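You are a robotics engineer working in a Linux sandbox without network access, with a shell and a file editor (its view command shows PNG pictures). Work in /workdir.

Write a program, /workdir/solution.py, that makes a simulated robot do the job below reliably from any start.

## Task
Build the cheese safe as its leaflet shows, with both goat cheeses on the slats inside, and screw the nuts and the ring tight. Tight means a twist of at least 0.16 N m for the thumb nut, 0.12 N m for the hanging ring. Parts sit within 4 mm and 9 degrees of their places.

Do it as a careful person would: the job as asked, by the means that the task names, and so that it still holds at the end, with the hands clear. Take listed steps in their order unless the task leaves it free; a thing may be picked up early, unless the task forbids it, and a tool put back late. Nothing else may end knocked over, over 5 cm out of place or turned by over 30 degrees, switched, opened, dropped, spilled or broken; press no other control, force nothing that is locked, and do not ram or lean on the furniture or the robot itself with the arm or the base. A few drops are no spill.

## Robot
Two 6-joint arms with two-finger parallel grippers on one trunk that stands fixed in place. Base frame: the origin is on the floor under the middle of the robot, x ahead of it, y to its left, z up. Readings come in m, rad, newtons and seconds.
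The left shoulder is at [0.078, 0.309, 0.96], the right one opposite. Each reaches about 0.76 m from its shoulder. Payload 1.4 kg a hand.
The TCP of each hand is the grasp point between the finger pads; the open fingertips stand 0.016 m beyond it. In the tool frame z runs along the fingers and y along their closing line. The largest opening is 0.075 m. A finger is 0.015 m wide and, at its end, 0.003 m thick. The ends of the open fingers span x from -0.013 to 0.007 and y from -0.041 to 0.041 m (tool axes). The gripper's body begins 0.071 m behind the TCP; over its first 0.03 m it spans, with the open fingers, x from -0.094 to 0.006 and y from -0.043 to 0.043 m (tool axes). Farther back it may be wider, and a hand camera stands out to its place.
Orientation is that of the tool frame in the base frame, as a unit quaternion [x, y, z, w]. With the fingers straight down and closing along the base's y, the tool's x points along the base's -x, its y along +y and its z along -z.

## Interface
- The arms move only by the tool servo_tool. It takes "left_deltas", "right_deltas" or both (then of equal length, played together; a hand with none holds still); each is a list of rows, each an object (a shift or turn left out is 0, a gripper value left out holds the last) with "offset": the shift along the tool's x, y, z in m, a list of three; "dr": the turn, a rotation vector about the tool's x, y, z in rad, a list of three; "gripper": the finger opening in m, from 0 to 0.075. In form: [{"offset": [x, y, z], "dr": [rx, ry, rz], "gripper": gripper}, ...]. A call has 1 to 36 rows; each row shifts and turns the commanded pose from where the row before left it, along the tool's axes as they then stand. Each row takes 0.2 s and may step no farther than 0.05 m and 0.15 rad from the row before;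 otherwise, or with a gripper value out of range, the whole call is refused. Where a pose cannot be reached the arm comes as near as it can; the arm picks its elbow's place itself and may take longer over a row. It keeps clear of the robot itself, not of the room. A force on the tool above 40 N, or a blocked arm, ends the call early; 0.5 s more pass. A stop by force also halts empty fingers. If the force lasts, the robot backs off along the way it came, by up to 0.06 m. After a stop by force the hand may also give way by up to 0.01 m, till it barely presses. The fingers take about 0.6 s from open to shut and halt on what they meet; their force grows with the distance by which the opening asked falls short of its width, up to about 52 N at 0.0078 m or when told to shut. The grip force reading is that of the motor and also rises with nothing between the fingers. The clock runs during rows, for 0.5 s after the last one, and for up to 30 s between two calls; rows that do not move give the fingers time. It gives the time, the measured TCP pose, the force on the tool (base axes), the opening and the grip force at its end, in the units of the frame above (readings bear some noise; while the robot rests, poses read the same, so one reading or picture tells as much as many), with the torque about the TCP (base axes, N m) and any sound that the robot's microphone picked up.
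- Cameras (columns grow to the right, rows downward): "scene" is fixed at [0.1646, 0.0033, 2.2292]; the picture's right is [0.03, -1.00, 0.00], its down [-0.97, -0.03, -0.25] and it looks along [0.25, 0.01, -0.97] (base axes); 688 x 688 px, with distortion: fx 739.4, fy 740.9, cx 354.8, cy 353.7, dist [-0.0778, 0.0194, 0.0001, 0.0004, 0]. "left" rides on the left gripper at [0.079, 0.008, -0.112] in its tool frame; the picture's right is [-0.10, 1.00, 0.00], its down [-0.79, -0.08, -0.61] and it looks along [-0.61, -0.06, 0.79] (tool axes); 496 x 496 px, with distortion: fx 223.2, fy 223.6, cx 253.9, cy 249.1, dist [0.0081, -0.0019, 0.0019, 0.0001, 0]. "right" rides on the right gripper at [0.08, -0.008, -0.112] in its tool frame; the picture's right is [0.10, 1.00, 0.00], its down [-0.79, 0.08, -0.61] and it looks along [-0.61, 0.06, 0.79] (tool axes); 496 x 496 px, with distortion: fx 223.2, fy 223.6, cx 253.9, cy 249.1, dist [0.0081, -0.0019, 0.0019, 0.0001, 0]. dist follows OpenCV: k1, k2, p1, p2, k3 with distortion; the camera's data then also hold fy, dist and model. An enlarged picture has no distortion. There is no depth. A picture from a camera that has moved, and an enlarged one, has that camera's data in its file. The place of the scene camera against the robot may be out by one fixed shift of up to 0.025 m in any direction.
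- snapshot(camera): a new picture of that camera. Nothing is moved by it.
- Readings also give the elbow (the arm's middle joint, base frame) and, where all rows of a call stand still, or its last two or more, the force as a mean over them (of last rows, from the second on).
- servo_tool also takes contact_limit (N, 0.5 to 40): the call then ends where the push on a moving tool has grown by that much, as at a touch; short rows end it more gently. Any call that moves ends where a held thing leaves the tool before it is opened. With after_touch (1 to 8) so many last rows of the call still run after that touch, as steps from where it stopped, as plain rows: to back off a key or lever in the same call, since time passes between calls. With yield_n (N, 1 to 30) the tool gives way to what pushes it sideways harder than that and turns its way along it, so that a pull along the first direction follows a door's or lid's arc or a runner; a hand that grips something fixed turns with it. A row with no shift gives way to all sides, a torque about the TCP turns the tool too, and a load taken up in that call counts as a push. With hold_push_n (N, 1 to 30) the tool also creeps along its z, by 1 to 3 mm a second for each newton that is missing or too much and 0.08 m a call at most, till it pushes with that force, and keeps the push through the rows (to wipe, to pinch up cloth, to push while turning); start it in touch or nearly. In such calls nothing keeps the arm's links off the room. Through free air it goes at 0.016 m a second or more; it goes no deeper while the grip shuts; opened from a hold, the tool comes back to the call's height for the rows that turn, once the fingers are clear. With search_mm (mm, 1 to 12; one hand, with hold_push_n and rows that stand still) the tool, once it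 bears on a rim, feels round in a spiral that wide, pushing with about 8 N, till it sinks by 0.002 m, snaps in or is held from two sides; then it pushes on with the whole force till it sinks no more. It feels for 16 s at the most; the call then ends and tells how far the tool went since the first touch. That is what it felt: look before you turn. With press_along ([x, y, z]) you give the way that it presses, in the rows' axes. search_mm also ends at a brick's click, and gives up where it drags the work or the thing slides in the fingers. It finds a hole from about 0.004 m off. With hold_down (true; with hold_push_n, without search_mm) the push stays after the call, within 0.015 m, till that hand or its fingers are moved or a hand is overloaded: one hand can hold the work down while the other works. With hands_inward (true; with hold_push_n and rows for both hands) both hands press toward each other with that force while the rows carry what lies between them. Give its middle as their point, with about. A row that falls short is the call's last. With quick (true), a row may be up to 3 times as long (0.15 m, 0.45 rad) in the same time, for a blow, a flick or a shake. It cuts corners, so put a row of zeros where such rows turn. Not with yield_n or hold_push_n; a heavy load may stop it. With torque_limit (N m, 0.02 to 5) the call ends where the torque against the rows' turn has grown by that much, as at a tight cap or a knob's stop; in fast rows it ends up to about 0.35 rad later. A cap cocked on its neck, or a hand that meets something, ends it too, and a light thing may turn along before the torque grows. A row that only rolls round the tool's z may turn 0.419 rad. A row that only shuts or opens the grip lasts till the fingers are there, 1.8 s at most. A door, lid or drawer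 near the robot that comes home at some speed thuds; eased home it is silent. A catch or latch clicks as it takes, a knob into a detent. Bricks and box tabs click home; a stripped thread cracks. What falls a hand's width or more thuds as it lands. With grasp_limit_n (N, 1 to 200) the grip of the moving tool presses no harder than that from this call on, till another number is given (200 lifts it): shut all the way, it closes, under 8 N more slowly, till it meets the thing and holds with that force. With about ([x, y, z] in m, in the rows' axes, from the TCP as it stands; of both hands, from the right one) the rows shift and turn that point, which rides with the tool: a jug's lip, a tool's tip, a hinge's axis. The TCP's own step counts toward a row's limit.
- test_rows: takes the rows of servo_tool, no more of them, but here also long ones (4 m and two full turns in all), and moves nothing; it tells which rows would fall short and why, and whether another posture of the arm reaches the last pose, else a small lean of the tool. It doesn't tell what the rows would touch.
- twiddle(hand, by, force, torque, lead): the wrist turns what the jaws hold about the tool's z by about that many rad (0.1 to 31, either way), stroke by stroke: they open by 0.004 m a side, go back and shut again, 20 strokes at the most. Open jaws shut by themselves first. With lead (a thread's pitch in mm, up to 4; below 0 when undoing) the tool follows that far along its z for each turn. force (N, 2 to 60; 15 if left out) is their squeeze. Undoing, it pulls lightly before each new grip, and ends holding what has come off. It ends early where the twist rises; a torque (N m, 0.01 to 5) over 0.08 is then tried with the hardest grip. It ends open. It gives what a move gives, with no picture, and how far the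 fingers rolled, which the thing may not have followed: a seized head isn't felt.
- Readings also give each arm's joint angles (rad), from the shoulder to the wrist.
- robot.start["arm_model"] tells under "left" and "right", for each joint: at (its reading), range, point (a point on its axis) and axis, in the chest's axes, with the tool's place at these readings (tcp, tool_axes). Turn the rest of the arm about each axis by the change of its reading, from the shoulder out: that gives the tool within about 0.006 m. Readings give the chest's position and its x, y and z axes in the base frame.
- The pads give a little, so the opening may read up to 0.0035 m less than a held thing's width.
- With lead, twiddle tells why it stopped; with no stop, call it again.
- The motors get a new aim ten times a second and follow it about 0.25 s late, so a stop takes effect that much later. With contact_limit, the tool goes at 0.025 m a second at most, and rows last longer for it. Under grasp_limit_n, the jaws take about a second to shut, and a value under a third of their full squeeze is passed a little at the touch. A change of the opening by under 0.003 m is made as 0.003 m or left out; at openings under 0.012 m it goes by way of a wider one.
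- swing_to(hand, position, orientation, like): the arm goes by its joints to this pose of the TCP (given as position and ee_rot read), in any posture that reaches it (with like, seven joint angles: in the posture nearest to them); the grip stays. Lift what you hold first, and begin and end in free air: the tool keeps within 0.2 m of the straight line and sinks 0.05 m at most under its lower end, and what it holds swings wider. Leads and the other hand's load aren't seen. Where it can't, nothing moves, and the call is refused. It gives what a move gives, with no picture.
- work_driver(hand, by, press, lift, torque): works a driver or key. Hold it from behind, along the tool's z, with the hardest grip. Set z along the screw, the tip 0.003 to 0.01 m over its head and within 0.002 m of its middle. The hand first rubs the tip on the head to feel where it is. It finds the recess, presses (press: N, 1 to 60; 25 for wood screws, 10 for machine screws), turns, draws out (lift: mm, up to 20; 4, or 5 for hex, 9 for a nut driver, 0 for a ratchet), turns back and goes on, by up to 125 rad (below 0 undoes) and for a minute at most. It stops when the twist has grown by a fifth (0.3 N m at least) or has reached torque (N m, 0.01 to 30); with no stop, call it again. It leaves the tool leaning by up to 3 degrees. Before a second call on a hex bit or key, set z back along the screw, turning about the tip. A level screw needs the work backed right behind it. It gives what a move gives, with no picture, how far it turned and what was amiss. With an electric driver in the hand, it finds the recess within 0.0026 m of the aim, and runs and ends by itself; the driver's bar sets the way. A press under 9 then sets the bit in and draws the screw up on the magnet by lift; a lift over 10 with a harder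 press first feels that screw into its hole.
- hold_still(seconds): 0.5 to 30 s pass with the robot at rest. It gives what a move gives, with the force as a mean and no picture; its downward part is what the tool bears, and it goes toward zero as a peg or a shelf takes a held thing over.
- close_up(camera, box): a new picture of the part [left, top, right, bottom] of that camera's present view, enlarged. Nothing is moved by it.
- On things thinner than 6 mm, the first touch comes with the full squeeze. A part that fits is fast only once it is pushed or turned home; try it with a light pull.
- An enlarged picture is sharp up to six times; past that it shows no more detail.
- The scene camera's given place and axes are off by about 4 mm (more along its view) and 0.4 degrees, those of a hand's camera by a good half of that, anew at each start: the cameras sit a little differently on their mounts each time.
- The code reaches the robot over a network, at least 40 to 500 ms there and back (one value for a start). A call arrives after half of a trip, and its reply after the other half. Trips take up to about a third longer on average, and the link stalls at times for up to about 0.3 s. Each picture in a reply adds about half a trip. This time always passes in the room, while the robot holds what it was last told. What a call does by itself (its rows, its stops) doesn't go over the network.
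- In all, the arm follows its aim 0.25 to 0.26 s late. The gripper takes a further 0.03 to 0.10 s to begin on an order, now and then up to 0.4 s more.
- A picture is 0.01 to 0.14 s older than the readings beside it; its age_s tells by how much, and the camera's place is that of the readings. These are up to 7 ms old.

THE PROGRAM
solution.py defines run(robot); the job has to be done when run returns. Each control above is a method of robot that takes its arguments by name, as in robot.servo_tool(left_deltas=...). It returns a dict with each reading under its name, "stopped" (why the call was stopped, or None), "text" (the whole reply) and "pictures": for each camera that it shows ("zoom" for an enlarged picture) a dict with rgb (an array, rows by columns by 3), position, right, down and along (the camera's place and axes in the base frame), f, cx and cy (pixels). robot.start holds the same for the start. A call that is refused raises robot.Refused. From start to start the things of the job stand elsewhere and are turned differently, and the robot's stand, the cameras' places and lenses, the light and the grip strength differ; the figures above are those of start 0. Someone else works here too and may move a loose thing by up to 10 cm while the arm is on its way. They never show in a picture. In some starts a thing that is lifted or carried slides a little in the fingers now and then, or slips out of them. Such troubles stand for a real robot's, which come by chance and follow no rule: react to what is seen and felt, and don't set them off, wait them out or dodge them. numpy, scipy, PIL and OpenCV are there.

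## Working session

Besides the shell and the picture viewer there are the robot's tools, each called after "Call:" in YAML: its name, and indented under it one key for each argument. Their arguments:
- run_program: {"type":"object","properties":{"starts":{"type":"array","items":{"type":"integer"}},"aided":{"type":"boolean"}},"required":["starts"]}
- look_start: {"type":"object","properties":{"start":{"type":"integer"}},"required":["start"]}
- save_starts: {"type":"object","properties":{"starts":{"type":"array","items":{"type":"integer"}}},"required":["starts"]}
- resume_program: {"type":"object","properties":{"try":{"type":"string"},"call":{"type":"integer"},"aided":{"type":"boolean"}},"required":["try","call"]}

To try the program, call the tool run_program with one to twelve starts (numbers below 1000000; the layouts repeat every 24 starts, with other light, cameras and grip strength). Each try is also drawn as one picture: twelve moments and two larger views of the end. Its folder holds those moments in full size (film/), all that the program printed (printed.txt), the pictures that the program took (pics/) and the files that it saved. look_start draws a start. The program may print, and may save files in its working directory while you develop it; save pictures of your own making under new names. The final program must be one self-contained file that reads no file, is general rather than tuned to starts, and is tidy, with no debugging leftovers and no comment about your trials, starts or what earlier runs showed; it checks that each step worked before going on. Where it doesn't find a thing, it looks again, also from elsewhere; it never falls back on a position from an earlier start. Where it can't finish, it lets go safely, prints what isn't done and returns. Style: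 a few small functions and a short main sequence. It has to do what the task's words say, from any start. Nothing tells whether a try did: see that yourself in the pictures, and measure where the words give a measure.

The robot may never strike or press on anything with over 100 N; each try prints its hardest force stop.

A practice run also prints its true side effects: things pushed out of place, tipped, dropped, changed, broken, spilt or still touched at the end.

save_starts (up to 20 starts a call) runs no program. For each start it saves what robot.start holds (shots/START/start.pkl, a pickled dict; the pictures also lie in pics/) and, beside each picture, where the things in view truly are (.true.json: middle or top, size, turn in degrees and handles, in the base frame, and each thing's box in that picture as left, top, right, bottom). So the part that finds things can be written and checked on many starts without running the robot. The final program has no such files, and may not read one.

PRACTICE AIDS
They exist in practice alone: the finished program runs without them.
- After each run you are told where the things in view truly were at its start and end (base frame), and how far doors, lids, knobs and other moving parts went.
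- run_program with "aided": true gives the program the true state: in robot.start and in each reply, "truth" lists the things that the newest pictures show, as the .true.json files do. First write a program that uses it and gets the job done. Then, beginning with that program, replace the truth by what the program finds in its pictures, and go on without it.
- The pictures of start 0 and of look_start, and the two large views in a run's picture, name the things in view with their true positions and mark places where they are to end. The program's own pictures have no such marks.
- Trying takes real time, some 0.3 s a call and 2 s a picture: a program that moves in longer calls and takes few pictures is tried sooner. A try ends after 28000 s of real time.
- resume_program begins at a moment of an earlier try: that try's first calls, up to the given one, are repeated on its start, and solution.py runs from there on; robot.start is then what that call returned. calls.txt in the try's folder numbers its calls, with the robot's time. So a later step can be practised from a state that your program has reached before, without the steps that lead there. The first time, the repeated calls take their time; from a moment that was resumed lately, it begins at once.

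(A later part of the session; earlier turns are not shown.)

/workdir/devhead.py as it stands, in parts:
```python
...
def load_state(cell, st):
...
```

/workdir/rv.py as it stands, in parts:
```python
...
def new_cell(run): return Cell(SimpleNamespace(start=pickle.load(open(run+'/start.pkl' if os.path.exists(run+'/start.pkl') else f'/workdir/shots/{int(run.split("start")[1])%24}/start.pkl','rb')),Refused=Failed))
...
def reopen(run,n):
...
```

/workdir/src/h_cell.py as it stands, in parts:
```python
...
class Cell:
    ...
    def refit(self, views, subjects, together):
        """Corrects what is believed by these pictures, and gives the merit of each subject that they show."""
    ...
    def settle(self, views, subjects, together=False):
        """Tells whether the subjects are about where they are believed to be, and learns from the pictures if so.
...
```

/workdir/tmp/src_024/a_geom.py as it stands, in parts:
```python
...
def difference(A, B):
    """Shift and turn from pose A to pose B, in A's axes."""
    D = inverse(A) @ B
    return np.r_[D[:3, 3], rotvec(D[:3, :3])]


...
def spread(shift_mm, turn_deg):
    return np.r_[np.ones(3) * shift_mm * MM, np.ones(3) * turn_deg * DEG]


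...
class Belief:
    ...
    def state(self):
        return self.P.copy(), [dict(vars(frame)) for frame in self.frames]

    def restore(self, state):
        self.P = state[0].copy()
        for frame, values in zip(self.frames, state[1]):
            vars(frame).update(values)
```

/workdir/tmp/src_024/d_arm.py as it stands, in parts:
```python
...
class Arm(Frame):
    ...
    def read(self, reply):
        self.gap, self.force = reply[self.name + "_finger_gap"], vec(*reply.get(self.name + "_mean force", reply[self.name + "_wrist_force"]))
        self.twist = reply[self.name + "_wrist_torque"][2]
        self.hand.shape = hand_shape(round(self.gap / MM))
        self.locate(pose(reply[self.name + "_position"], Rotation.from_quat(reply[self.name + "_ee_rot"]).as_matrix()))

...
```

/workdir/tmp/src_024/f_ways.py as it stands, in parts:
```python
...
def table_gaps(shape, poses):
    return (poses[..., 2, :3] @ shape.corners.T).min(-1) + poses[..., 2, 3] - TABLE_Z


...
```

```bash
cd /workdir; cat dbg.sh rv.py tmp/t19.py tmp/t22.py; cat runs/025_start71/printed.txt | tail -30; ls runs/025_start71
```

```text
#!/bin/bash
# dbg.sh run cols n1 n2 ... -> tmp/a.png from overlay jpgs
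cd /workdir; python3 - "$@" <<'P'
import sys,cv2,numpy as np,glob
run,cols=sys.argv[1],int(sys.argv[2]); T=[]
for n in sys.argv[3:]:
    r=run
    if ':' in n: r,n=n.split(':')
    im=cv2.imread(f'runs/{r}/dbg/{int(n.rstrip("w")):04d}{"w"*n.endswith("w")}.jpg')
    for k in range(im.shape[1]//496):
        t=im[:,k*496:k*496+496].copy(); cv2.putText(t,n,(5,22),0,.7,(0,255,255),2); T.append(t)
T+=[T[0]*0]*(-len(T)%cols)
cv2.imwrite('tmp/a.png',np.vstack([np.hstack(T[i:i+cols]) for i in range(0,len(T),cols)]))
P
# offline access to a run: exec(open('/workdir/rv.py').read()); cell,views,subjects=reopen(run,n)
exec(open('/workdir/dev.py').read()); _t=trace; exec(open('/workdir/devhead.py').read()); trace=_t
def new_cell(run): return Cell(SimpleNamespace(start=pickle.load(open(run+'/start.pkl' if os.path.exists(run+'/start.pkl') else f'/workdir/shots/{int(run.split("start")[1])%24}/start.pkl','rb')),Refused=Failed))
def picfile(run,n):
    run=run if run.startswith('/') else f'/workdir/runs/{run}'
    calls=[int(l.split()[0]) for l in open(f'{run}/calls.txt') if 'close_up' in l]
    pics=sorted(glob.glob(f'{run}/pics/*_zoom.png'),key=lambda f:int(os.path.basename(f).split('_')[0]))
    return dict(zip(calls[::-1],pics[::-1]))[n]
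def reopen(run,n):
    run=glob.glob(f'/workdir/runs/{run}')[0]; cell=new_cell(run)
    if os.path.exists(f'{run}/dbg/pre{n}.pkl'):
        st,names,subs=pickle.load(open(f'{run}/dbg/pre{n}.pkl','rb')); load_state(cell,st)
        cams={c.name:c for c in [cell.scene]+[a.camera for a in cell.arms]}
        views=[View(loadpic(picfile(run,n-len(names)+1+k)),cams[c]) for k,c in enumerate(names)]
        return cell,views,[cell.belief.frames[k] for k in subs]
    load_state(cell,pickle.load(open(f'{run}/dbg/step{n}.pkl','rb'))); return cell,None,None
exec(open('/workdir/rv.py').read())
def st(run,n,tag='trouble'):
    run=f'/workdir/runs/{run}'; cell=new_cell(run); load_state(cell,pickle.load(open(f'{run}/dbg/{tag}{n}.pkl','rb'))); return cell
def show(cell): print('edge %.3f'%cell.edge,' '.join('%s(%.2f,%.2f)'%(b.kind,*b.p[:2]) for b in cell.things if b.kind!='panel'),'missing',[b.kind for b in missing(cell)])
if __name__=='__main__':
  cell=st('022_start31',161); show(cell); goal=work_place(cell,cell.base.p[1])
  for arm in cell.arms:
        rod = max(CORNERS, key=lambda corner: cell.base.T[:3, :3] @ corner @ (-1, arm.side, 0)) * 78.1 * MM + 0.112 * EZ
        tools = np.array([heading_pose(carry(cell.base.T, rod), -arm.side * heading * DEG, pitch * DEG) @ pose(-6 * MM * EZ) for heading in range(25, 80, 8) for pitch in range(0, 60, 6)])
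        holds = inverse(cell.base.T) @ tools
        ways = arm.posture(np.array([shifted(tools, HOVER * EZ), tools, goal @ holds]))
        ok=leeway(ways).min(0)>.0225; print(arm.name,ok.sum())
        for b in cell.things+[cell.chest]:
            if b is cell.base: continue
            c=np.minimum(*[clearance(arm,p,[b],hand_shape(25)) for p in ways[1:]])
            if (c[ok]<.001).any(): print('  ',b.kind,b.p[:2].round(2).tolist(),(c[ok]<.001).sum())
  cell=st('022_start47',93); show(cell); print(cell.base.p*1e3,[(b.kind,(b.p[:2]*1e3).tolist()) for b in in_the_way(cell,work_place(cell,cell.base.p[1]))])
__name__='x'; exec(open('/workdir/tmp/t19.py').read())
run='025_start49'
n=min(int(f.split('step')[-1][:-4]) for f in glob.glob(f'/workdir/runs/{run}/dbg/step*.pkl'))
cell=st(run,n,'step'); show(cell); print(cell.ends, cell.scene.T[:3,3], np.exp(cell.scene.white))
view=View(loadpic(picfile(run,3)),cell.scene)
im=dev_overlay(view,cell.things,cell.bodies())
_,_,col,own=render(view,cell.bodies(),2)
rob=np.array([b.kind=='robot' for b in cell.bodies()]+[False])[own]
rob=cv2.resize(rob.astype(np.uint8),(view.size,)*2)
cs,_=cv2.findContours(rob,cv2.RETR_LIST,cv2.CHAIN_APPROX_NONE); cv2.drawContours(im,cs,-1,(255,0,255),1)
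like=(view.like[...,TABLE]*255).astype(np.uint8)
cv2.imwrite('/workdir/tmp/a.png',np.hstack([im[...,::-1],np.dstack([like]*3)]))
200 t365 r364 trouble Failed('the left arm was stopped: stopped in row 8 (left hand): the force on the tool passed its limit at 46
325 t638 r668 trouble Failed('the cheese is not in its seat')
649 t1163 r1178 trouble Failed('the nut has slipped out')
760 t1468 r1446 trouble Failed('the nut is not where it should be')
781 t1502 r1474 trouble Failed('the nut is not where it should be')
982 t1919 r1832 trouble Failed('the nut does not go in')
990 t1954 r1884 trouble Failed('no place for the nut')
1004 t2009 r1964 end FAILED the right arm does not reach that far ['nut', 'ring']
calls.txt
dbg
film
film.png
log.txt
pics
printed.txt
solution.py
start.pkl
```

```bash
cd /workdir; L=runs/025_start71/log.txt; awk '($1>=184 && $1<=203)' $L | cut -c1-330; echo; awk '($1>=639 && $1<=660)' $L | cut -c1-200; echo;  awk '($1>=753 && $1<=791)' $L | cut -c1-170; echo; awk '($1>=898 && $1<=935)' $L | cut -c1-170
```

```text
184 t335 r346 look l slat 1.63 base 1.57
184 t335 r346 seated slat [ 0.  -0.2 -0.2  0.2  0.1  0. ]
184 t335 r346 step build ['slat']
184 t335 r346 leg slat left False 2.4 pitch 23 23
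185 t342 r348 sent r25 F[ 0  1 -2] g22.9 
186 t346 r349 sent l17 F[ 1 -1 -1] g26.9 
187 t346 r350 look l slat 1.53
187 t346 r351 look l slat 1.79
187 t346 r351 shifted slat
187 t346 r351 line up [ 5.1 -3.   0.7  0.   0.3  0.4]
188 t347 r351 sent l3 F[1 0 0] g26.9 
189 t347 r352 look l slat 1.81
189 t347 r352 line up [ 1.  -1.6 -0.1 -0.1 -0.   0. ]
190 t349 r353 sent l4 F[0 0 0] g26.9 
191 t349 r353 look l slat 1.55
191 t349 r354 look l slat 1.53
191 t349 r354 line up [-2.4 -2.   1.7  0.2  0.3 -0. ]
192 t351 r354 sent l3 F[0 1 0] g26.9 
193 t351 r355 look l slat 1.35
193 t351 r355 look l slat 1.52
193 t351 r355 shifted slat
193 t351 r355 line up [-2.3 -1.3  0.5  0.2  0.2  0.1]
194 t352 r356 sent l3 F[-1  2  2] g26.9 
195 t354 r356 sent l2 F[0 0 0] g10.9 
196 t355 r357 sent l6 F[ 1  0 -2] g10.9 
197 t361 r360 sent l24 F[-1  0  1] g10.9 
199 t361 r362 look l+s slat 1.65
199 t361 r362 look l+s slat 1.76
199 t361 r362 shifted slat
200 t365 r364 sent l11 F[4 0 3] g10.9 stopped in row 8 (left hand): the force on the tool passed its limit at 46 N (the readings are from after the stop); the commanded pose is now the measured one
200 t365 r364 trouble Failed('the left arm was stopped: stopped in row 8 (left hand): the force on the tool passed its limit at 46 N (the readings are from after the stop); the commanded pose is now the measured one')
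201 t366 r365 sent l5 F[ 0  0 -2] g10.9 
203 t366 r367 look l+s slat 1.68
203 t366 r368 look l+s slat 1.69
203 t366 r368 look l+s slat 1.75
203 t366 r369 look l+s slat 1.62
203 t366 r369 look l+s slat 1.68
203 t366 r370 look l+s slat 1.51
203 t366 r371 look l+s slat 1.77
203 t366 r371 look l+s slat 1.31
203 t366 r372 look l+s slat 1.48
203 t366 r372 look l+s slat 1.52
203 t366 r373 look l+s slat 1.62
203 t366 r373 look l+s slat 1.17
203 t366 r374 look l+s slat 1.43
203 t366 r374 look l+s slat 1.22
203 t366 r375 look l+s slat 1.74
203 t366 r375 look l+s slat 1.40
203 t366 r376 look l+s slat 1.66
203 t366 r376 look l+s slat 1.75
203 t366 r377 look l+s slat 1.74
203 t366 r377 look l+s slat 1.07
203 t366 r377 look l+s slat 1.66
203 t366 r378 look l+s slat 1.16
203 t366 r378 relocated slat 1.68 1.69 1.75 1.62 1.68 1.51 1.77 1.31 1.48 1.52 1.62 1.17 1.43 1.22 1.74 1.4 1.66 1.75 1.74 1.07 1.66 1.16

639 t1135 r1159 look r roof 1.53 base -1.00
639 t1135 r1160 look r roof 1.54 base -1.00
639 t1135 r1160 seated roof [-0.5  0.8  0.4  0.1 -0.1  0.2]
639 t1135 r1160 step build ['nut']
639 t1135 r1169 leg nut right True 2.1 pitch 0 0
640 t1153 r1173 sent l32 F[ 0 -2 -2] g75.0 
641 t1156 r1174 sent r13 F[-1 -2  1] g39.5 
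642 t1156 r1174 look r nut 1.47
642 t1156 r1174 line up [-0.2 -0.2 -2.1  0.3 -0.1  0.3]
643 t1157 r1175 sent r4 F[-1 -1  1] g39.5 
644 t1157 r1175 look r nut 1.32
644 t1157 r1176 look r nut 1.28
644 t1157 r1176 line up [ 0.4  2.7  0.7 -0.2  0.2  0. ]
645 t1159 r1176 sent r3 F[1 2 0] g39.5 
646 t1159 r1177 look r nut 1.37
646 t1159 r1177 line up [-1.   2.  -0.4 -0.1 -0.1  0. ]
647 t1160 r1177 sent r3 F[-1 -3  0] g39.5 
648 t1162 r1177 sent r2 F[0 1 1] g22.6 
649 t1163 r1178 sent r6 F[ 0  0 -2] g0.0 stopped in row 5 (right hand): the held thing left the tool; the commanded pose is now the measured one
649 t1163 r1178 trouble Failed('the nut has slipped out')
650 t1164 r1179 sent r1 F[ 0 -1  0] g12.0 
651 t1166 r1179 sent r5 F[ 0  0 -2] g12.0 
652 t1173 r1181 sent r36 F[ 0  1 -2] g12.0 
653 t1173 r1183 look s base 1.42 roof 1.68 post -1.00 post -1.00 post -1.00 post 1.56 cheese -1.00 cheese -1.00
654 t1173 r1184 look s nut 1.72
655 t1173 r1185 look s nut 1.49
656 t1173 r1186 look s ring 1.79
657 t1173 r1187 look s nut 1.02
659 t1173 r1191 confirm nut 1.12
659 t1173 r1191 find nut 0.51
659 t1173 r1201 leg nut right True 2.2 pitch 0 0
660 t1193 r1206 sent r28 F[1 1 0] g39.0 

753 t1454 r1431 sent r4 F[ 0  0 -1] g34.9 
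753 t1454 r1431 step build ['nut']
753 t1454 r1438 leg nut right True 3 pitch 15 15
754 t1464 r1440 sent r15 F[-1 -2  1] g38.9 
755 t1464 r1441 look r nut 0.88
755 t1464 r1441 look r nut 1.30
755 t1464 r1441 shifted nut
755 t1464 r1441 line up [-7.8 -3.   2.7 -0.7 -0.2 -3.2]
756 t1466 r1442 sent r3 F[-2 -4  1] g38.9 
757 t1466 r1442 look r nut 1.16
757 t1466 r1443 look r nut 1.13
757 t1466 r1443 line up [-1.  -1.4  1.2 -0.   0.2 -0.2]
758 t1468 r1443 sent r5 F[0 0 1] g38.9 
759 t1468 r1444 look r nut 0.69
759 t1468 r1444 look r nut 0.80
760 t1468 r1445 look r nut 0.66
760 t1468 r1446 look r nut 0.86
760 t1468 r1446 trouble Failed('the nut is not where it should be')
761 t1470 r1446 sent r1 F[ 0 -1  1] g50.9 
762 t1472 r1447 sent r5 F[ 0  0 -1] g50.9 
763 t1479 r1449 sent r37 F[ 0  2 -2] g50.9 
764 t1480 r1449 sent r37 F[ 0  2 -2] g50.9 
765 t1480 r1451 look s base 1.43 roof 1.66 post -1.00 post -1.00 post -1.00 post 1.65 cheese -1.00 cheese -1.00
766 t1480 r1452 look s nut 1.72
767 t1480 r1454 look s ring 1.80
768 t1480 r1455 look s nut 0.98
769 t1480 r1455 look s nut 0.80
769 t1480 r1456 look s nut 1.04
769 t1480 r1456 gone nut [267.4  79.4 739.9]
771 t1480 r1459 confirm nut 1.12
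771 t1480 r1459 find nut 0.52
771 t1480 r1466 leg nut right True 3.1 pitch 15 15
772 t1497 r1469 sent r30 F[-1 -2  1] g38.7 
773 t1497 r1469 look r nut 0.87
773 t1497 r1470 look r nut 1.01
774 t1497 r1470 look r nut 0.94
774 t1497 r1471 look r nut 1.12
774 t1497 r1471 line up [-0.5  5.8 -0.3 -0.   0.2 -0.2]
775 t1500 r1471 sent r3 F[-2 -2  0] g38.7 
776 t1500 r1472 look r nut 0.92
776 t1500 r1472 line up [ 0.5  4.5  0.8  0.1 -0.  -0.1]
777 t1501 r1472 sent r3 F[-1 -4  1] g38.7 
778 t1501 r1473 look r nut 0.93
778 t1501 r1473 line up [-0.   2.6 -0.7  0.9 -0.2  2.8]
779 t1502 r1473 sent r4 F[0 0 1] g38.7 
780 t1502 r1474 look r nut 0.88
781 t1502 r1474 look r nut 0.87
781 t1502 r1474 trouble Failed('the nut is not where it should be')
782 t1504 r1475 sent r1 F[-1 -1  1] g50.9 
783 t1506 r1475 sent r5 F[ 1  2 -1] g50.9 
784 t1513 r1477 sent r32 F[0 1 0] g50.9 
785 t1513 r1480 look s base 1.42 roof 1.66 post -1.00 post -1.00 post -1.00 post 1.65 cheese -1.00 cheese -1.00
786 t1513 r1481 look s nut 1.72
787 t1513 r1482 look s ring 1.80
788 t1513 r1483 look s nut 1.01
789 t1513 r1484 look s nut 1.16
789 t1513 r1490 leg nut right True 3.5 pitch 34 34
790 t1528 r1493 sent r29 F[-8  1  0] g38.7 
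791 t1528 r1494 look r nut 1.46
791 t1528 r1494 look r nut 1.54
791 t1528 r1494 shifted nut
791 t1528 r1494 line up [ 1.8 -0.2  0.9  0.1 -0.1  0.5]

898 t1802 r1687 sent r4 F[-4 -2 -1] g34.6 
898 t1802 r1687 step build ['nut']
898 t1802 r1698 leg nut right True 2.1 pitch 7 8
899 t1816 r1701 sent r20 F[ 0 -1  1] g38.6 
900 t1816 r1702 look r nut 1.22
900 t1816 r1702 line up [-1.4  2.  -1.1 -0.1  0.3 -0.3]
901 t1818 r1702 sent r4 F[-1 -1  1] g38.6 
902 t1818 r1703 look r nut 1.03
902 t1818 r1703 look r nut 1.00
902 t1818 r1703 line up [-1.4  0.  -0.3 -0.3  0.2  0.6]
903 t1820 r1704 sent r2 F[ 0 -1  2] g23.2 
904 t1821 r1704 sent r6 F[ 0  1 -2] g23.2 
905 t1827 r1707 sent r22 F[2 1 0] g23.2 
906 t1834 r1710 sent l32 F[ 0 -1  1] g75.0 
908 t1834 r1712 look r+l nut 1.35 base 1.47
908 t1834 r1714 look r+l nut 1.58 base 1.45
908 t1834 r1714 shifted nut
908 t1834 r1714 line up [  9.3  -1.4   0.2  -9.1 -29.    0.6]
909 t1840 r1717 sent r12 F[2 0 0] g23.2 
911 t1840 r1719 look r+l nut 1.52 base 1.53
911 t1840 r1719 line up [ 1.   0.1  1.2 -0.4 -0.7 -0. ]
912 t1842 r1720 sent r3 F[1 0 1] g23.2 
914 t1842 r1722 look r+l nut 1.53 base 1.55
914 t1842 r1722 line up [-0.3 -0.3  0.1 -0.1 -0.1 -0.3]
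915 t1848 r1727 sent r16 F[-2  0 12] g23.2 
917 t1848 r1729 look r+l nut 1.54 base 1.62
917 t1848 r1729 lowered nut 0.005 [ 2.   0.2  4.8 -0.2 -0.2 -0.3] [-2.2 -0.1 11.6]
918 t1850 r1731 sent r3 F[-3  2  1] g23.2 
920 t1850 r1734 look r+l nut 1.59 base 1.53
920 t1850 r1734 line up [-2.8 -0.2  0.5  0.2  0.9 -0.1]
921 t1853 r1736 sent r3 F[-3  2  1] g23.2 
923 t1853 r1738 look r+l nut 1.62 base 1.53
923 t1853 r1738 line up [-2.6 -0.2  0.4  0.3  1.  -0.1]
924 t1856 r1740 sent r3 F[-3  1  0] g23.0 
926 t1856 r1743 look r+l nut 1.59 base 1.55
926 t1856 r1743 line up [-2.6  0.1  0.4 -0.1  1.  -0. ]
927 t1858 r1744 sent r3 F[-3  2  1] g23.0 
928 t1862 r1747 sent r16 F[ 0  0 11] g23.0 
930 t1862 r1751 look r+l nut 1.63 base 1.56
930 t1862 r1751 lowered nut 0.005 [ 1.2 -1.   5.3 -0.8 -0.7 -0.2] [ 0.   0.  10.5]
931 t1864 r1753 sent r3 F[-3  2  1] g23.0 
933 t1864 r1755 look r+l nut 1.62 base 1.59
933 t1864 r1755 line up [-2.6  1.9 -0.1  1.   0.4 -0.1]
934 t1867 r1757 sent r3 F[-2  3  1] g23.0 
```

```bash
cd /workdir; ./dbg.sh 025_start71 4 642 646 659 755 760 791 900 902 908w 914; python3 -c "
import cv2; im=cv2.imread('tmp/a.png'); print(im.shape)"; ls runs/025_start71/dbg | sed -n '/^06[45]/p' | tr '\n' ' '
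```

```text
(688, 1376, 3)
0642.jpg 0644.jpg 0644w.jpg 0646.jpg 0653.jpg 0654.jpg 0655.jpg 0656.jpg 0657.jpg [ WARN:0@0.014] global loadsave.cpp:275 findDecoder imread_('runs/025_start71/dbg/0659.jpg'): can't open/read file: check file path/integrity
Traceback (most recent call last):
  File "<stdin>", line 7, in <module>
AttributeError: 'NoneType' object has no attribute 'shape'
```

```bash
cd /workdir; ./dbg.sh 025_start71 4 642 646 657 755 760 791 900 902 908w 914
```

```text
(no output)
```

View /workdir/tmp/a.png

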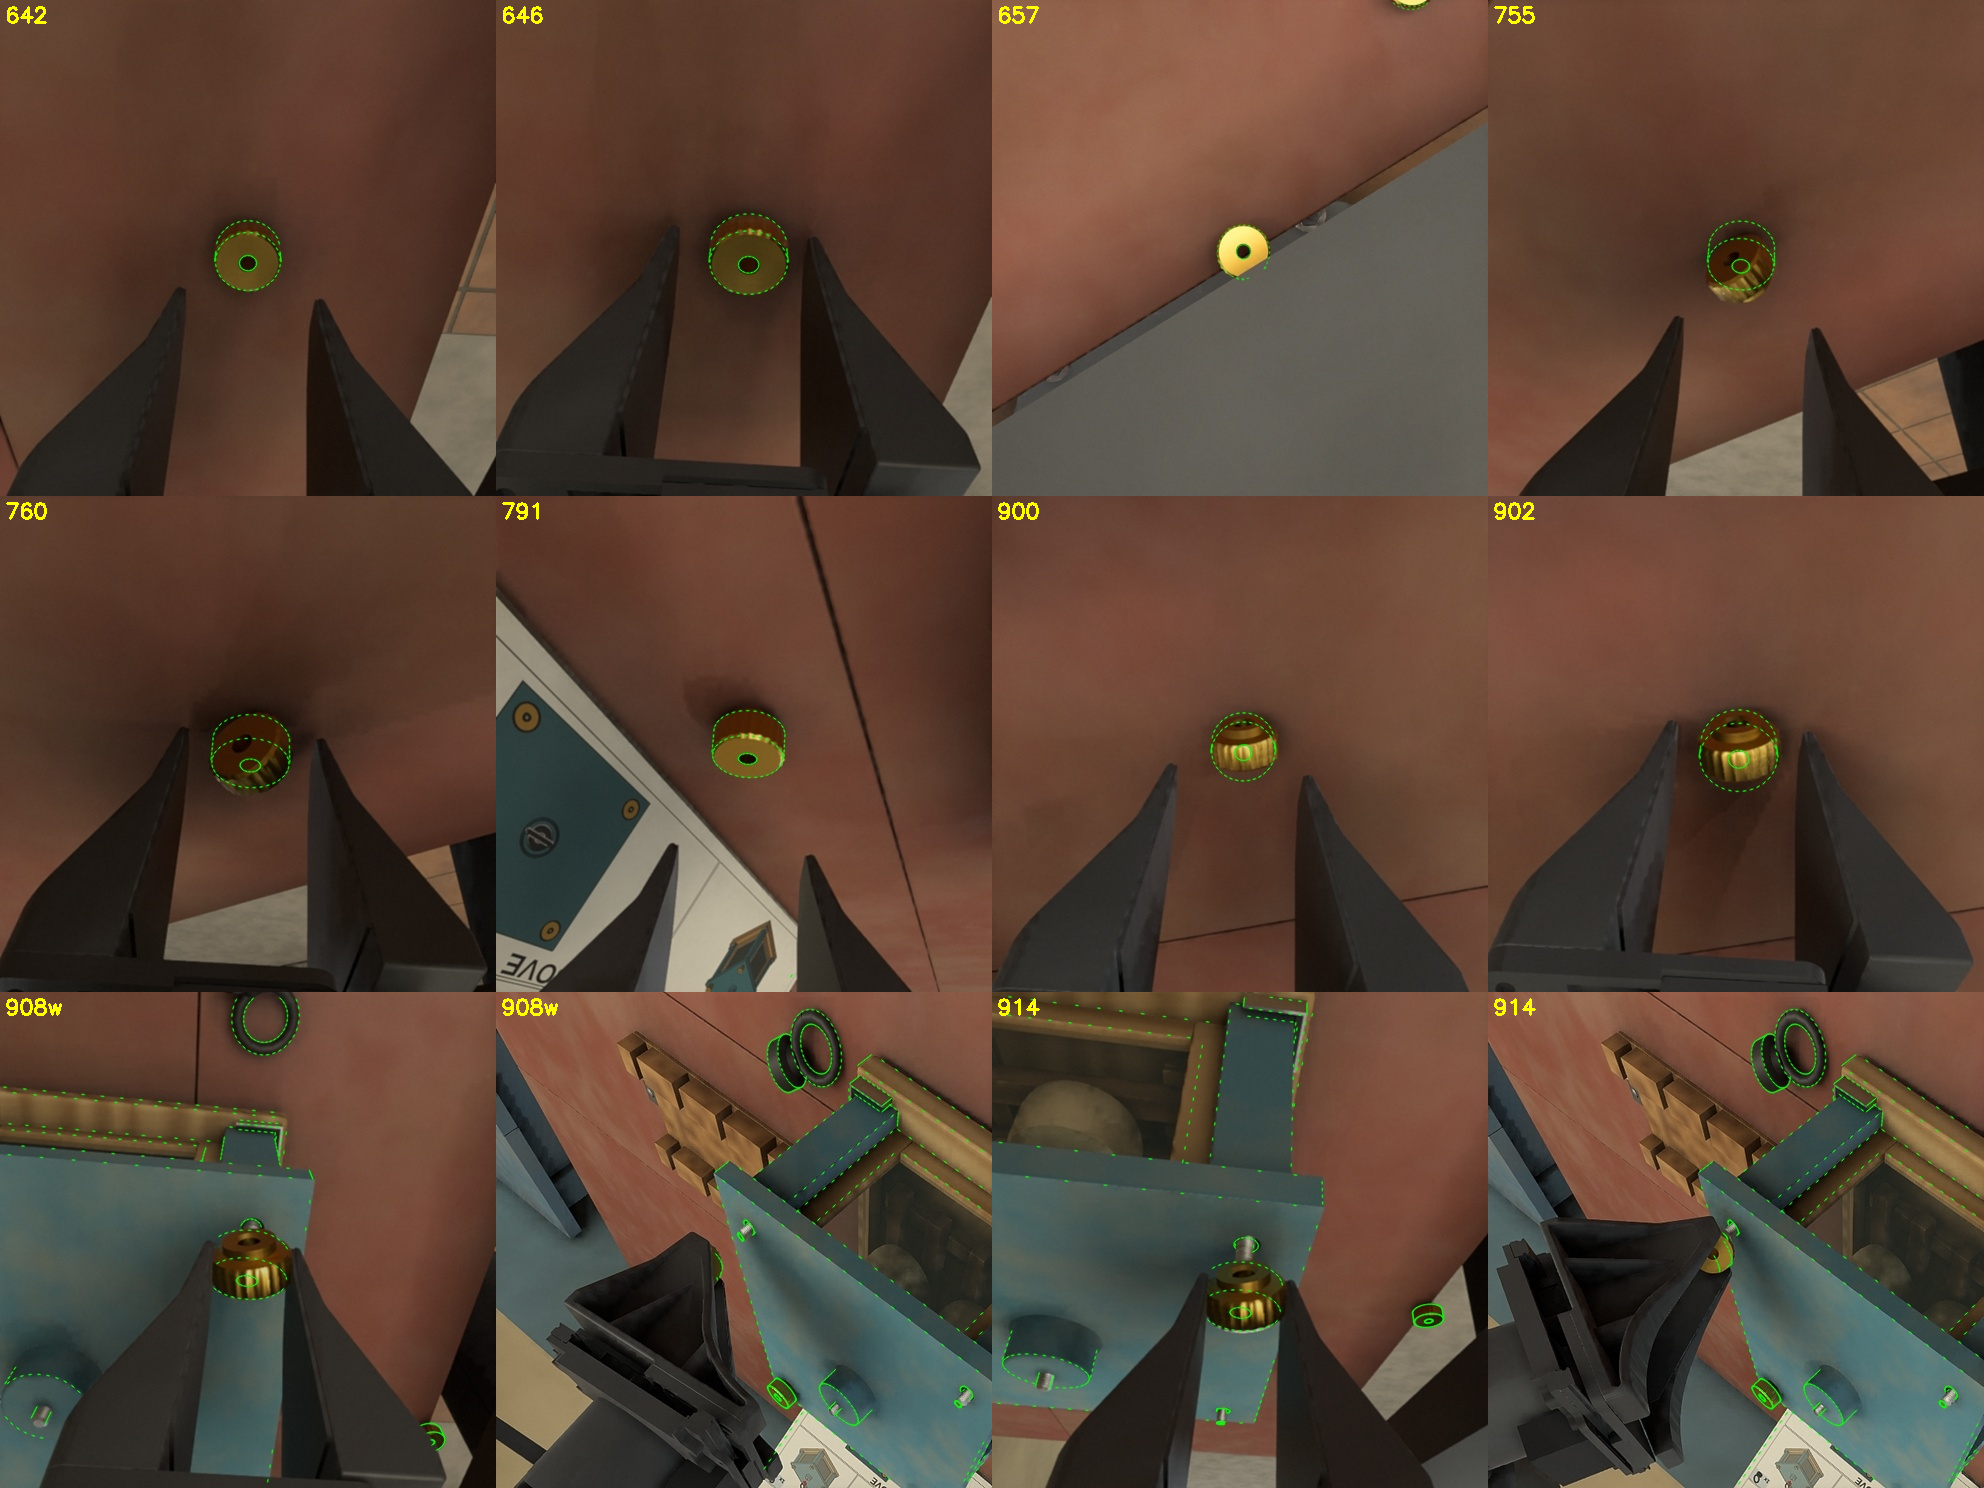

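```bash
cd /workdir; ./dbg.sh 025_start71 4 187w 193w 199 199w 203; sed -n '/^ *19[5-9] \|^ *20[0-3] /p' runs/025_start71/calls.txt | cut -c1-200; awk '($1>=203 && $1<=246)' runs/025_start71/log.txt | grep -v "^203" | cut -c1-130 | head -50
```

```text
195 353.6 s servo_tool
196 355.4 s servo_tool
197 360.9 s servo_tool
198 360.9 s close_up
199 361.0 s close_up
200 364.7 s servo_tool
201 366.3 s servo_tool
202 366.4 s close_up
203 366.5 s close_up
204 t378 r382 sent l5 F[-1  0  1] g10.9 
205 t378 r384 look s base 1.55 slat 1.57 slat 1.66 slat 1.64
206 t378 r385 look s roof 1.74
207 t378 r386 look s post 1.83
208 t378 r387 look s post 1.83
209 t378 r388 look s post 1.80
210 t378 r389 look s post 1.78
211 t378 r391 look s cheese 1.74
212 t378 r392 look s cheese 1.70
213 t378 r393 look s slat 1.71
214 t378 r394 look s slat 1.72
215 t378 r396 look s slat 1.73
216 t378 r397 look s nut 1.75
217 t378 r398 look s nut 1.45
217 t378 r399 look s nut 1.44
218 t378 r400 look s nut 1.40
218 t378 r401 look s nut 1.41
219 t378 r402 look s ring 1.77
220 t378 r403 look s panel 1.61
221 t378 r404 look s panel 1.67
222 t378 r405 look s panel 1.65
223 t378 r406 look s panel 1.72
224 t378 r407 look s nut 0.91
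224 t378 r408 look s nut 0.91
224 t378 r408 held leg slat left 0.9 False 0
225 t391 r412 sent l31 F[0 0 1] g10.9 
227 t391 r413 look l+s slat 1.59
227 t391 r414 look l+s slat 1.59
228 t394 r415 sent l6 F[ 0 -1  3] g10.9 
229 t395 r415 sent l1 F[-2  0  1] g22.9 
230 t396 r415 sent l4 F[ 0  0 -1] g22.9 
231 t396 r416 look l slat 1.69
231 t396 r417 look l slat 1.69
231 t396 r417 step build ['slat']
231 t396 r417 leg slat left False 1.6 pitch 1 0
232 t404 r419 sent l28 F[2 0 0] g26.9 
233 t404 r420 look l slat 1.80
233 t404 r420 line up [ 0.1 -0.4  0.5  0.2  0.7 -0.1]
234 t405 r420 sent l5 F[ 0 -1  1] g26.9 
235 t405 r421 look l slat 1.64
235 t405 r422 look l slat 1.65
235 t405 r422 line up [ 0.3 -1.4  1.9 -0.1  0.5 -0.1]
236 t407 r422 sent l3 F[-2 -1  1] g26.9 
237 t407 r423 look l slat 1.66
237 t407 r423 line up [-0.1 -0.6  1.1  0.3  0.1 -0.2]
238 t408 r423 sent l2 F[1 0 0] g10.9 
239 t410 r424 sent l5 F[-1  0 -2] g10.9 
240 t417 r428 sent l34 F[-2  1  1] g10.9 
242 t417 r430 look l+s slat 1.46
242 t417 r432 look l+s slat 1.52
```

View /workdir/tmp/a.png

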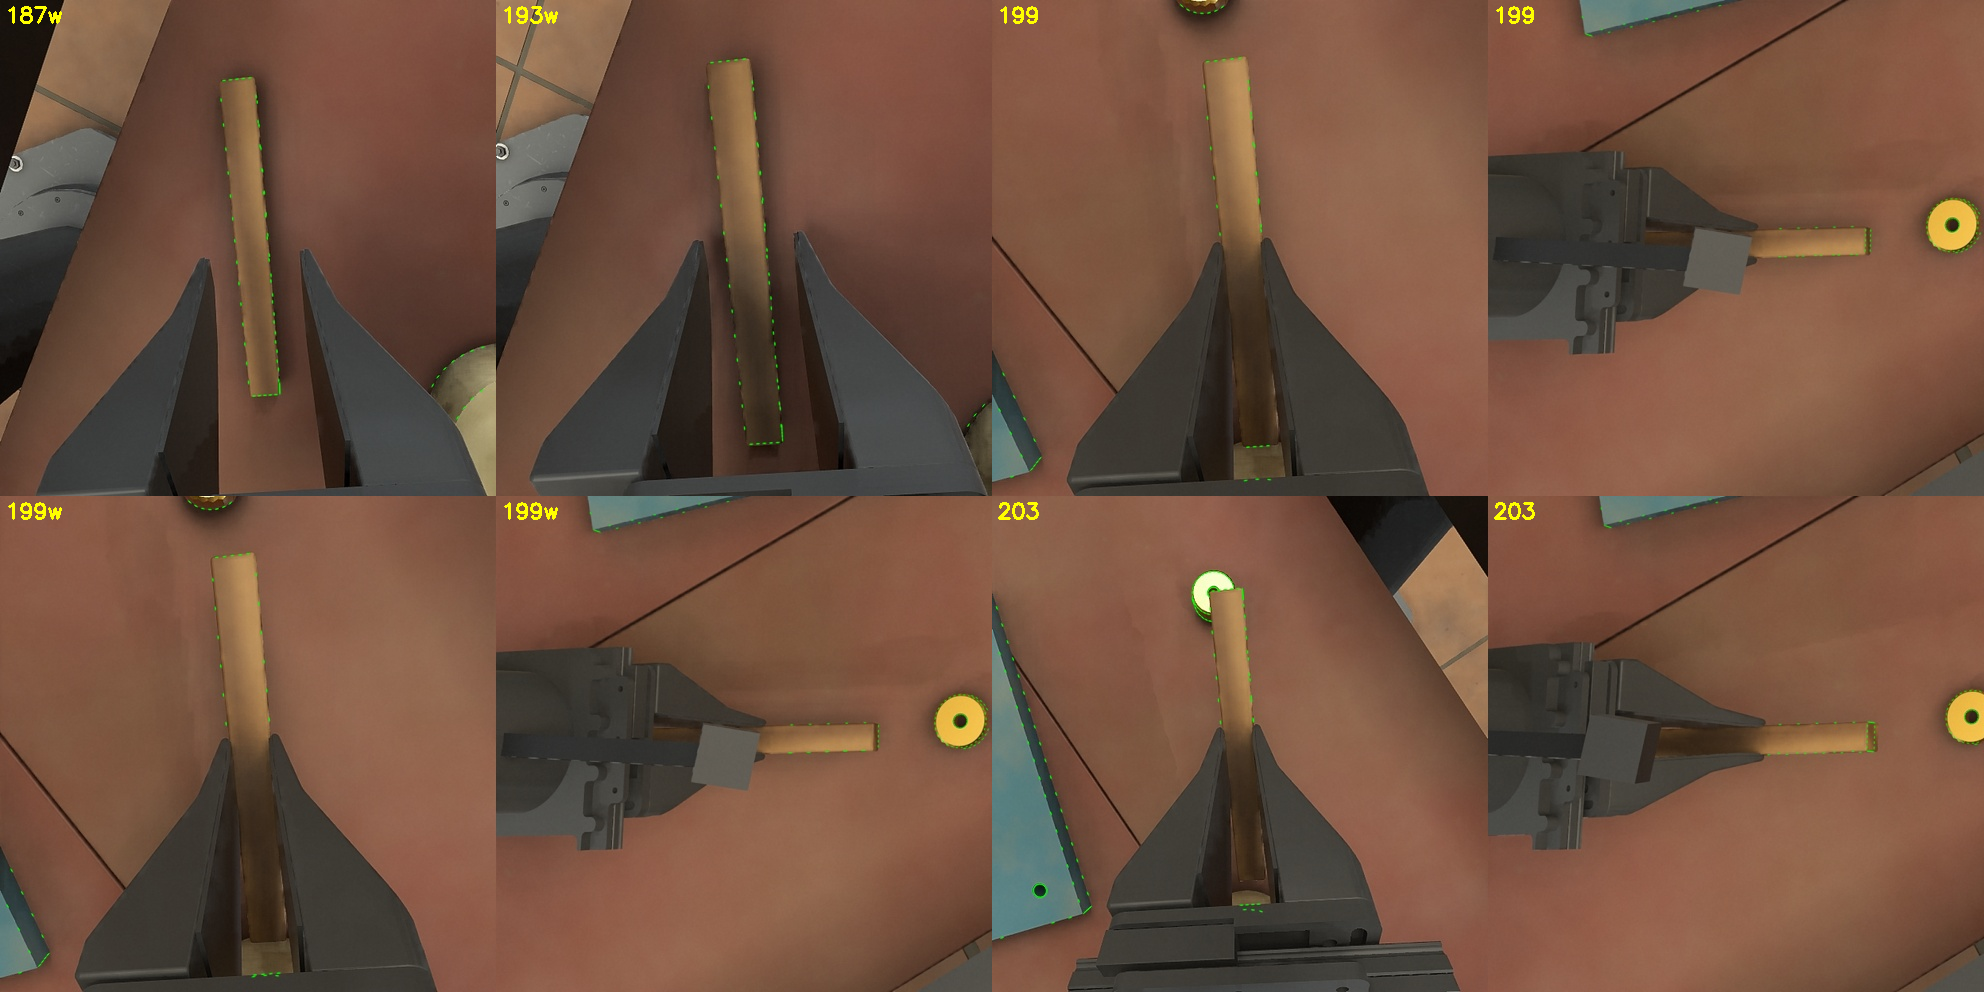

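```bash
cd /workdir; export OMP_NUM_THREADS=1 OPENBLAS_NUM_THREADS=1; cat > tmp/t23.py <<'E'
exec(open('/workdir/rv.py').read())
cell,views,subs=reopen('025_start71',199)
p=subs[0]; L0=p.local.copy(); arm=p.parent
print('merit',p.merit,'z',p.p*1e3,'tcp',arm.p*1e3)
def rep(t): print(t,difference(L0,p.local)/spread(1,1),p.p*1e3,arm.p*1e3)
st0=cell.belief.state()
print(cell.refit(views,subs,False).values()); rep('plain'); cell.belief.restore(st0)
for k in range(3):
  cell.settle(views,subs); rep('settle'); cell.belief.restore(st0)
for n,tag in((200,'trouble'),):
  c=new_cell('/workdir/runs/025_start71'); load_state(c,pickle.load(open(f'/workdir/runs/025_start71/dbg/{tag}{n}.pkl','rb')))
  a=c.arms[0]; print(difference(L0,a.held.local)/spread(1,1), a.held.p*1e3,a.p*1e3, table_gaps(a.hand.shape,a.T)*1e3)
c,v,s=reopen('025_start71',227); print(difference(L0,s[0].local)/spread(1,1))
E
python3 tmp/t23.py; cat dev.py | head -40
```

```text
merit 2.0 z [289.5 160.1 769.1] tcp [291.6 163.5 793.1]
dict_values([np.float64(1.6452786462868723)])
plain [-0.5  0.5  0.9  0.3 -0.2  0.2] [292.2 160.5 770.8] [293.4 163.7 793.9]
settle [-0.6 -0.  11.   0.  14.8  1. ] [291.6 160.8 780.9] [293.3 163.7 793.9]
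settle [-0.6  0.1 10.9  0.6 14.9  0.9] [291.7 160.7 780.9] [293.3 163.7 793.9]
settle [-0.7  0.3  5.4  0.3  9.5  0.5] [292.  160.6 775.4] [293.4 163.7 793.9]
[-0.6  0.2 11.   0.7 14.8  0.6] [287.9 157.3 774.5] [291.1 162.8 786.4] 29.13843031252683
[-0.3  0.8  1.7  0.2 -0.8 -0.3]
import json, pickle, glob, sys, os, time
TRACE=[]
def trace(*a): TRACE.append(a)
for _f in sorted(glob.glob('/workdir/src/[a-y]_*.py')): exec(compile(open(_f).read(),_f,'exec'))
from PIL import Image
np.set_printoptions(precision=4,suppress=True,linewidth=160)
def loadpic(path):
    p=json.load(open(path.replace('.png','.json')))
    for k in ['position','right','down','along']: p[k]=np.array(p[k])
    p['rgb']=np.array(Image.open(path).convert('RGB'))
    return p
KIND={'grooved post':'post','gauze panel':'panel','oak slat':'slat','small goat cheese':'cheese','cheese safe roof':'roof','thumb nut':'nut'}
def truth_bodies(things):
    out=[]
    for t in things:
        k=KIND.get(t['name'])
        if k: out.append(Body(k,flat(*t['centre'][:2],t['yaw']*DEG+(np.pi/2 if k=='slat' else 0),t['foot_top_z'][0])))
    return out
def overlay(view,bodies,pairs=None,k=1,allb=None,mask=False):
    im=cv2.resize(np.ascontiguousarray(view.rgb),None,fx=k,fy=k,interpolation=cv2.INTER_CUBIC)
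    def px(u): return tuple(int(v) for v in ((u+0.5)*k-0.5)*16)
    if mask:
        o=render(view,allb or bodies,2)[3]; m=np.array([b.kind in('robot','rack') for b in (allb or bodies)]+[False])[o]
        cs=cv2.findContours(cv2.resize(m.astype(np.uint8),im.shape[:2]),cv2.RETR_LIST,cv2.CHAIN_APPROX_NONE)[0]; cv2.drawContours(im,cs,-1,(255,255,0),1)
    for b in bodies:
        if b.kind=='robot' or not len(b.shape.marks): continue
        n,pix,nor,s=visible_marks(view,b,allb or bodies)
        for u,nn in zip(pix,nor):
            t=np.array([nn[1],-nn[0]])*2/k
            cv2.line(im,px(u-t),px(u+t),(0,255,0),1,cv2.LINE_AA,4)
    return im
def sheet(ims,path,cols,size):
    rows=(len(ims)+cols-1)//cols; W=np.zeros((rows*size,cols*size,3),np.uint8)
    for i,im in enumerate(ims):
        k=size/max(im.shape[:2]); im=cv2.resize(im,None,fx=k,fy=k,interpolation=cv2.INTER_AREA)[:size,:size]
        W[(i//cols)*size:(i//cols)*size+im.shape[0],(i%cols)*size:(i%cols)*size+im.shape[1]]=im
    Image.fromarray(W).save(path)
```

```bash
cd /workdir; export OMP_NUM_THREADS=1 OPENBLAS_NUM_THREADS=1; cat > tmp/t24.py <<'E'
exec(open('/workdir/rv.py').read())
np.set_printoptions(precision=0,suppress=True)
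for run in sorted(glob.glob('/workdir/runs/02[145]_*')):
    if '49' in run[-2:]: continue
    L=open(run+'/log.txt').read().split('\n')
    pres=sorted(int(f.split('pre')[-1][:-4]) for f in glob.glob(run+'/dbg/pre*.pkl'))
    ld=lambda n: pickle.load(open(f'{run}/dbg/pre{n}.pkl','rb'))
    for i,l in enumerate(L):
        w=l.split()
        if len(w)>4 and w[3]=='shifted':
            n=int(w[0]); kind=w[4]
            if n not in pres: continue
            st,names,subs=ld(n); k=[s for s in subs if st['frames'][s]['kind']==kind][0]; f=st['frames'][k]
            if f['parent'] not in (0,2): continue
            looks=[x.split() for x in L[max(0,i-4):i] if x.startswith(w[0]+' ') and ' look ' in x]
            sc=[x[x.index(kind)+1] for x in looks]
            later=[ld(m)[0]['frames'][k] for m in pres if n<m<n+40]
            out=[]
            for g in later:
                if g['parent']!=f['parent']: break
                out.append(difference(f['local'],g['local'])/spread(1,1))
            print(run[-11:],n,kind,'+'.join(x[0] for x in names),'was %.2f'%f['merit'],sc[-2:],out[0] if out else '', out[-1] if len(out)>1 else '')
E
python3 tmp/t24.py
```

```text
021_start27 764 nut r+l was 2.00 ['1.58', '1.70'] [ 0.  1.  1.  1. -3.  0.] [-0.  1.  1.  1. -3.  0.]
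021_start30 464 post r+s was 2.00 ['1.31', '1.82']  
021_start30 531 panel r+l was 1.33 ['1.19', '1.43'] [ 1.  0. -3.  0. -0. -0.] [ 3.  0. -2.  0. -0. -0.]
024_start55 73 post r+s was 2.00 ['1.54', '1.85']  
024_start55 646 nut r+l was 2.00 ['1.78', '1.86'] [-0.  0.  0.  2.  4. -0.] [-0. -0. -0.  1.  4. -0.]
024_start55 662 nut r+l was 1.85 ['1.71', '1.83']  
024_start55 747 nut r+l was 2.00 ['1.61', '1.68'] [ 0.  0.  1. -1.  0. -0.] [ 0.  1.  1. -0.  0. -0.]
024_start57 256 slat r+s was 2.00 ['1.45', '1.52'] [-4. -1.  1. -0.  0.  0.] [ 1. -1. -5. -1.  5. -1.]
024_start60 722 nut r+l was 2.00 ['1.75', '1.85'] [-1. -0.  1. -1. -2.  0.] [-1. -0.  1. -2. -2.  0.]
025_start65 1024 ring r+s was 2.00 ['1.75', '1.81']  
025_start69 92 post r+s was 2.00 ['1.45', '1.76']  
025_start69 707 nut l+r was 2.00 ['1.73', '1.85'] [-1.  1.  0.  4.  2.  0.] [-1.  1.  0.  4.  3.  0.]
025_start69 1075 ring r+l was 1.64 ['1.45', '1.66'] [-0.  2. -0.  4.  0. -2.] [-0.  2. -0.  5.  0. -2.]
025_start71 199 slat l+s was 2.00 ['1.65', '1.76'] [-0.  1.  2.  0. -1. -0.] [-0.  1.  2.  0. -1. -0.]
025_start71 242 slat l+s was 2.00 ['1.46', '1.52']  
025_start71 312 cheese l+s was 1.38 ['0.69', '1.17'] [ 5. -8.  5. -1.  0. -0.] [-4. -2. -1.  3.  2. -0.]
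025_start71 318 cheese l+s was 1.21 ['0.74', '1.41'] [-8.  7. -6.  5.  1. -0.] 
025_start71 322 cheese l+s was 1.23 ['1.07', '1.23']  
025_start71 908 nut r+l was 2.00 ['1.35', '1.58'] [-8.  1.  6.  9. 29. -0.] [-8.  1.  6.  7. 32.  1.]
```

```bash
cd /workdir; awk '($1>=293 && $1<=325)' runs/025_start71/log.txt | awk '{k=$1 $4; c[k]++; if (c[k]<=2) print}' | cut -c1-150; ./dbg.sh 025_start71 4 284 306 312 322
```

```text
293 t524 r521 look r cheese 1.50 base 1.39
293 t524 r521 seated cheese [ 0.1  0.4 -0.3  0.3 -0.1 -0. ]
293 t524 r521 step build ['cheese']
293 t524 r523 leg cheese left True 1.5 pitch 52 52
294 t531 r525 sent r29 F[ 0  2 -2] g66.6 
295 t538 r526 sent l28 F[0 0 1] g71.4 
296 t538 r528 look l cheese 1.28
296 t538 r529 look l cheese 1.39
296 t538 r529 shifted cheese
296 t538 r529 line up [ 1.6 -2.6 -0.8  1.1  0.3  0.8]
297 t541 r530 sent l5 F[-1 -1  1] g71.4 
298 t541 r532 look l cheese 1.21
298 t541 r534 look l cheese 1.27
298 t541 r534 line up [ 1.9  0.7 -1.1 -1.4  0.6 -0.6]
299 t544 r534 sent l3 F[ 1  1 -1] g71.4 
300 t544 r536 look l cheese 1.15
300 t544 r536 line up [ 0.1  0.  -1.9 -0.8  0.5 -0.5]
301 t546 r536 sent l3 F[ 1  1 -1] g71.4 
302 t549 r538 sent l2 F[0 0 0] g54.4 
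303 t551 r539 sent l5 F[ 0  0 -3] g54.4 
304 t557 r542 sent l26 F[-4  4  0] g54.2 
306 t557 r545 look l+s cheese 1.38 base 1.49
306 t557 r546 look l+s cheese 1.05 base 1.50
306 t557 r568 relocated cheese 0.975 1.38 0 1.05 0.96 0.887 0.992 1.02 0.712 0.871 0.753 0.889 0.888 0.71 1.02 1.07 1.09 1.06 0.881 0.939 0.938 0.934
306 t557 r568 line up [ 1.7 -7.2  1.9 -0.7 -0.4 -0.1]
307 t581 r578 sent l3 F[-3  5  0] g54.2 
309 t581 r581 look l+s cheese 1.38 base 1.50
309 t581 r581 line up [-0.5 -3.   3.1 -0.3 -0.4 -0.2]
310 t583 r582 sent l3 F[ 2 -2 -1] g54.2 
312 t583 r584 look l+s cheese 0.69 base 1.56
312 t583 r585 look l+s cheese 1.17 base 1.56
312 t583 r585 shifted cheese
312 t583 r608 relocated cheese 1.07 1.16 0.995 0.995 1.08 1.01 0.971 0.89 1.02 0.892 0.947 0.843 0.884 0.575 1.1 1.12 1.2 1.13 1.04 1.04 1.15 1.14
312 t583 r608 line up [-5.9  7.2 -2.3  1.2 -0.2 -0.1]
313 t606 r619 sent l3 F[ 4 -5  0] g54.2 
315 t606 r621 look l+s cheese 1.21 base 1.47
315 t606 r621 line up [-3.   5.3 -2.1  1.7  0.6  0.2]
316 t608 r622 sent l3 F[-1  0  0] g54.2 
318 t608 r624 look l+s cheese 0.74 base 1.48
318 t608 r625 look l+s cheese 1.41 base 1.47
318 t608 r625 shifted cheese
318 t608 r625 line up [-3.   7.7 -0.2  1.6  0.5  0.6]
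319 t611 r627 sent l3 F[ 2 -3 -1] g54.2 
320 t612 r627 sent l3 F[ 3 -4  2] g54.2 
322 t612 r631 look l+s cheese 1.07 base 1.54
322 t612 r632 look l+s cheese 1.23 base 1.55
322 t612 r632 shifted cheese
322 t612 r655 relocated cheese 1.4 1.46 0.994 0.923 0.962 0.723 1.15 0.883 0.8 0.801 1.57 0.75 0.926 0.696 1.22 1.47 1.24 1.46 1.21 1.41 1.12 1.42
322 t612 r656 lowered cheese 0 [-6.5  5.9  2.7  1.9  0.1 -1.1] [ 2.9 -3.6  2.4]
323 t636 r665 sent l1 F[-3  3  1] g66.2 
324 t638 r666 sent l4 F[-1  1 -1] g66.2 
325 t638 r667 look l cheese 1.21 base 1.46
325 t638 r668 look l cheese 1.35 base 1.46
325 t638 r668 shifted cheese
325 t638 r668 seated cheese [-2.3  5.7  0.2 -1.1 -0.2  0.8]
325 t638 r668 trouble Failed('the cheese is not in its seat')
```

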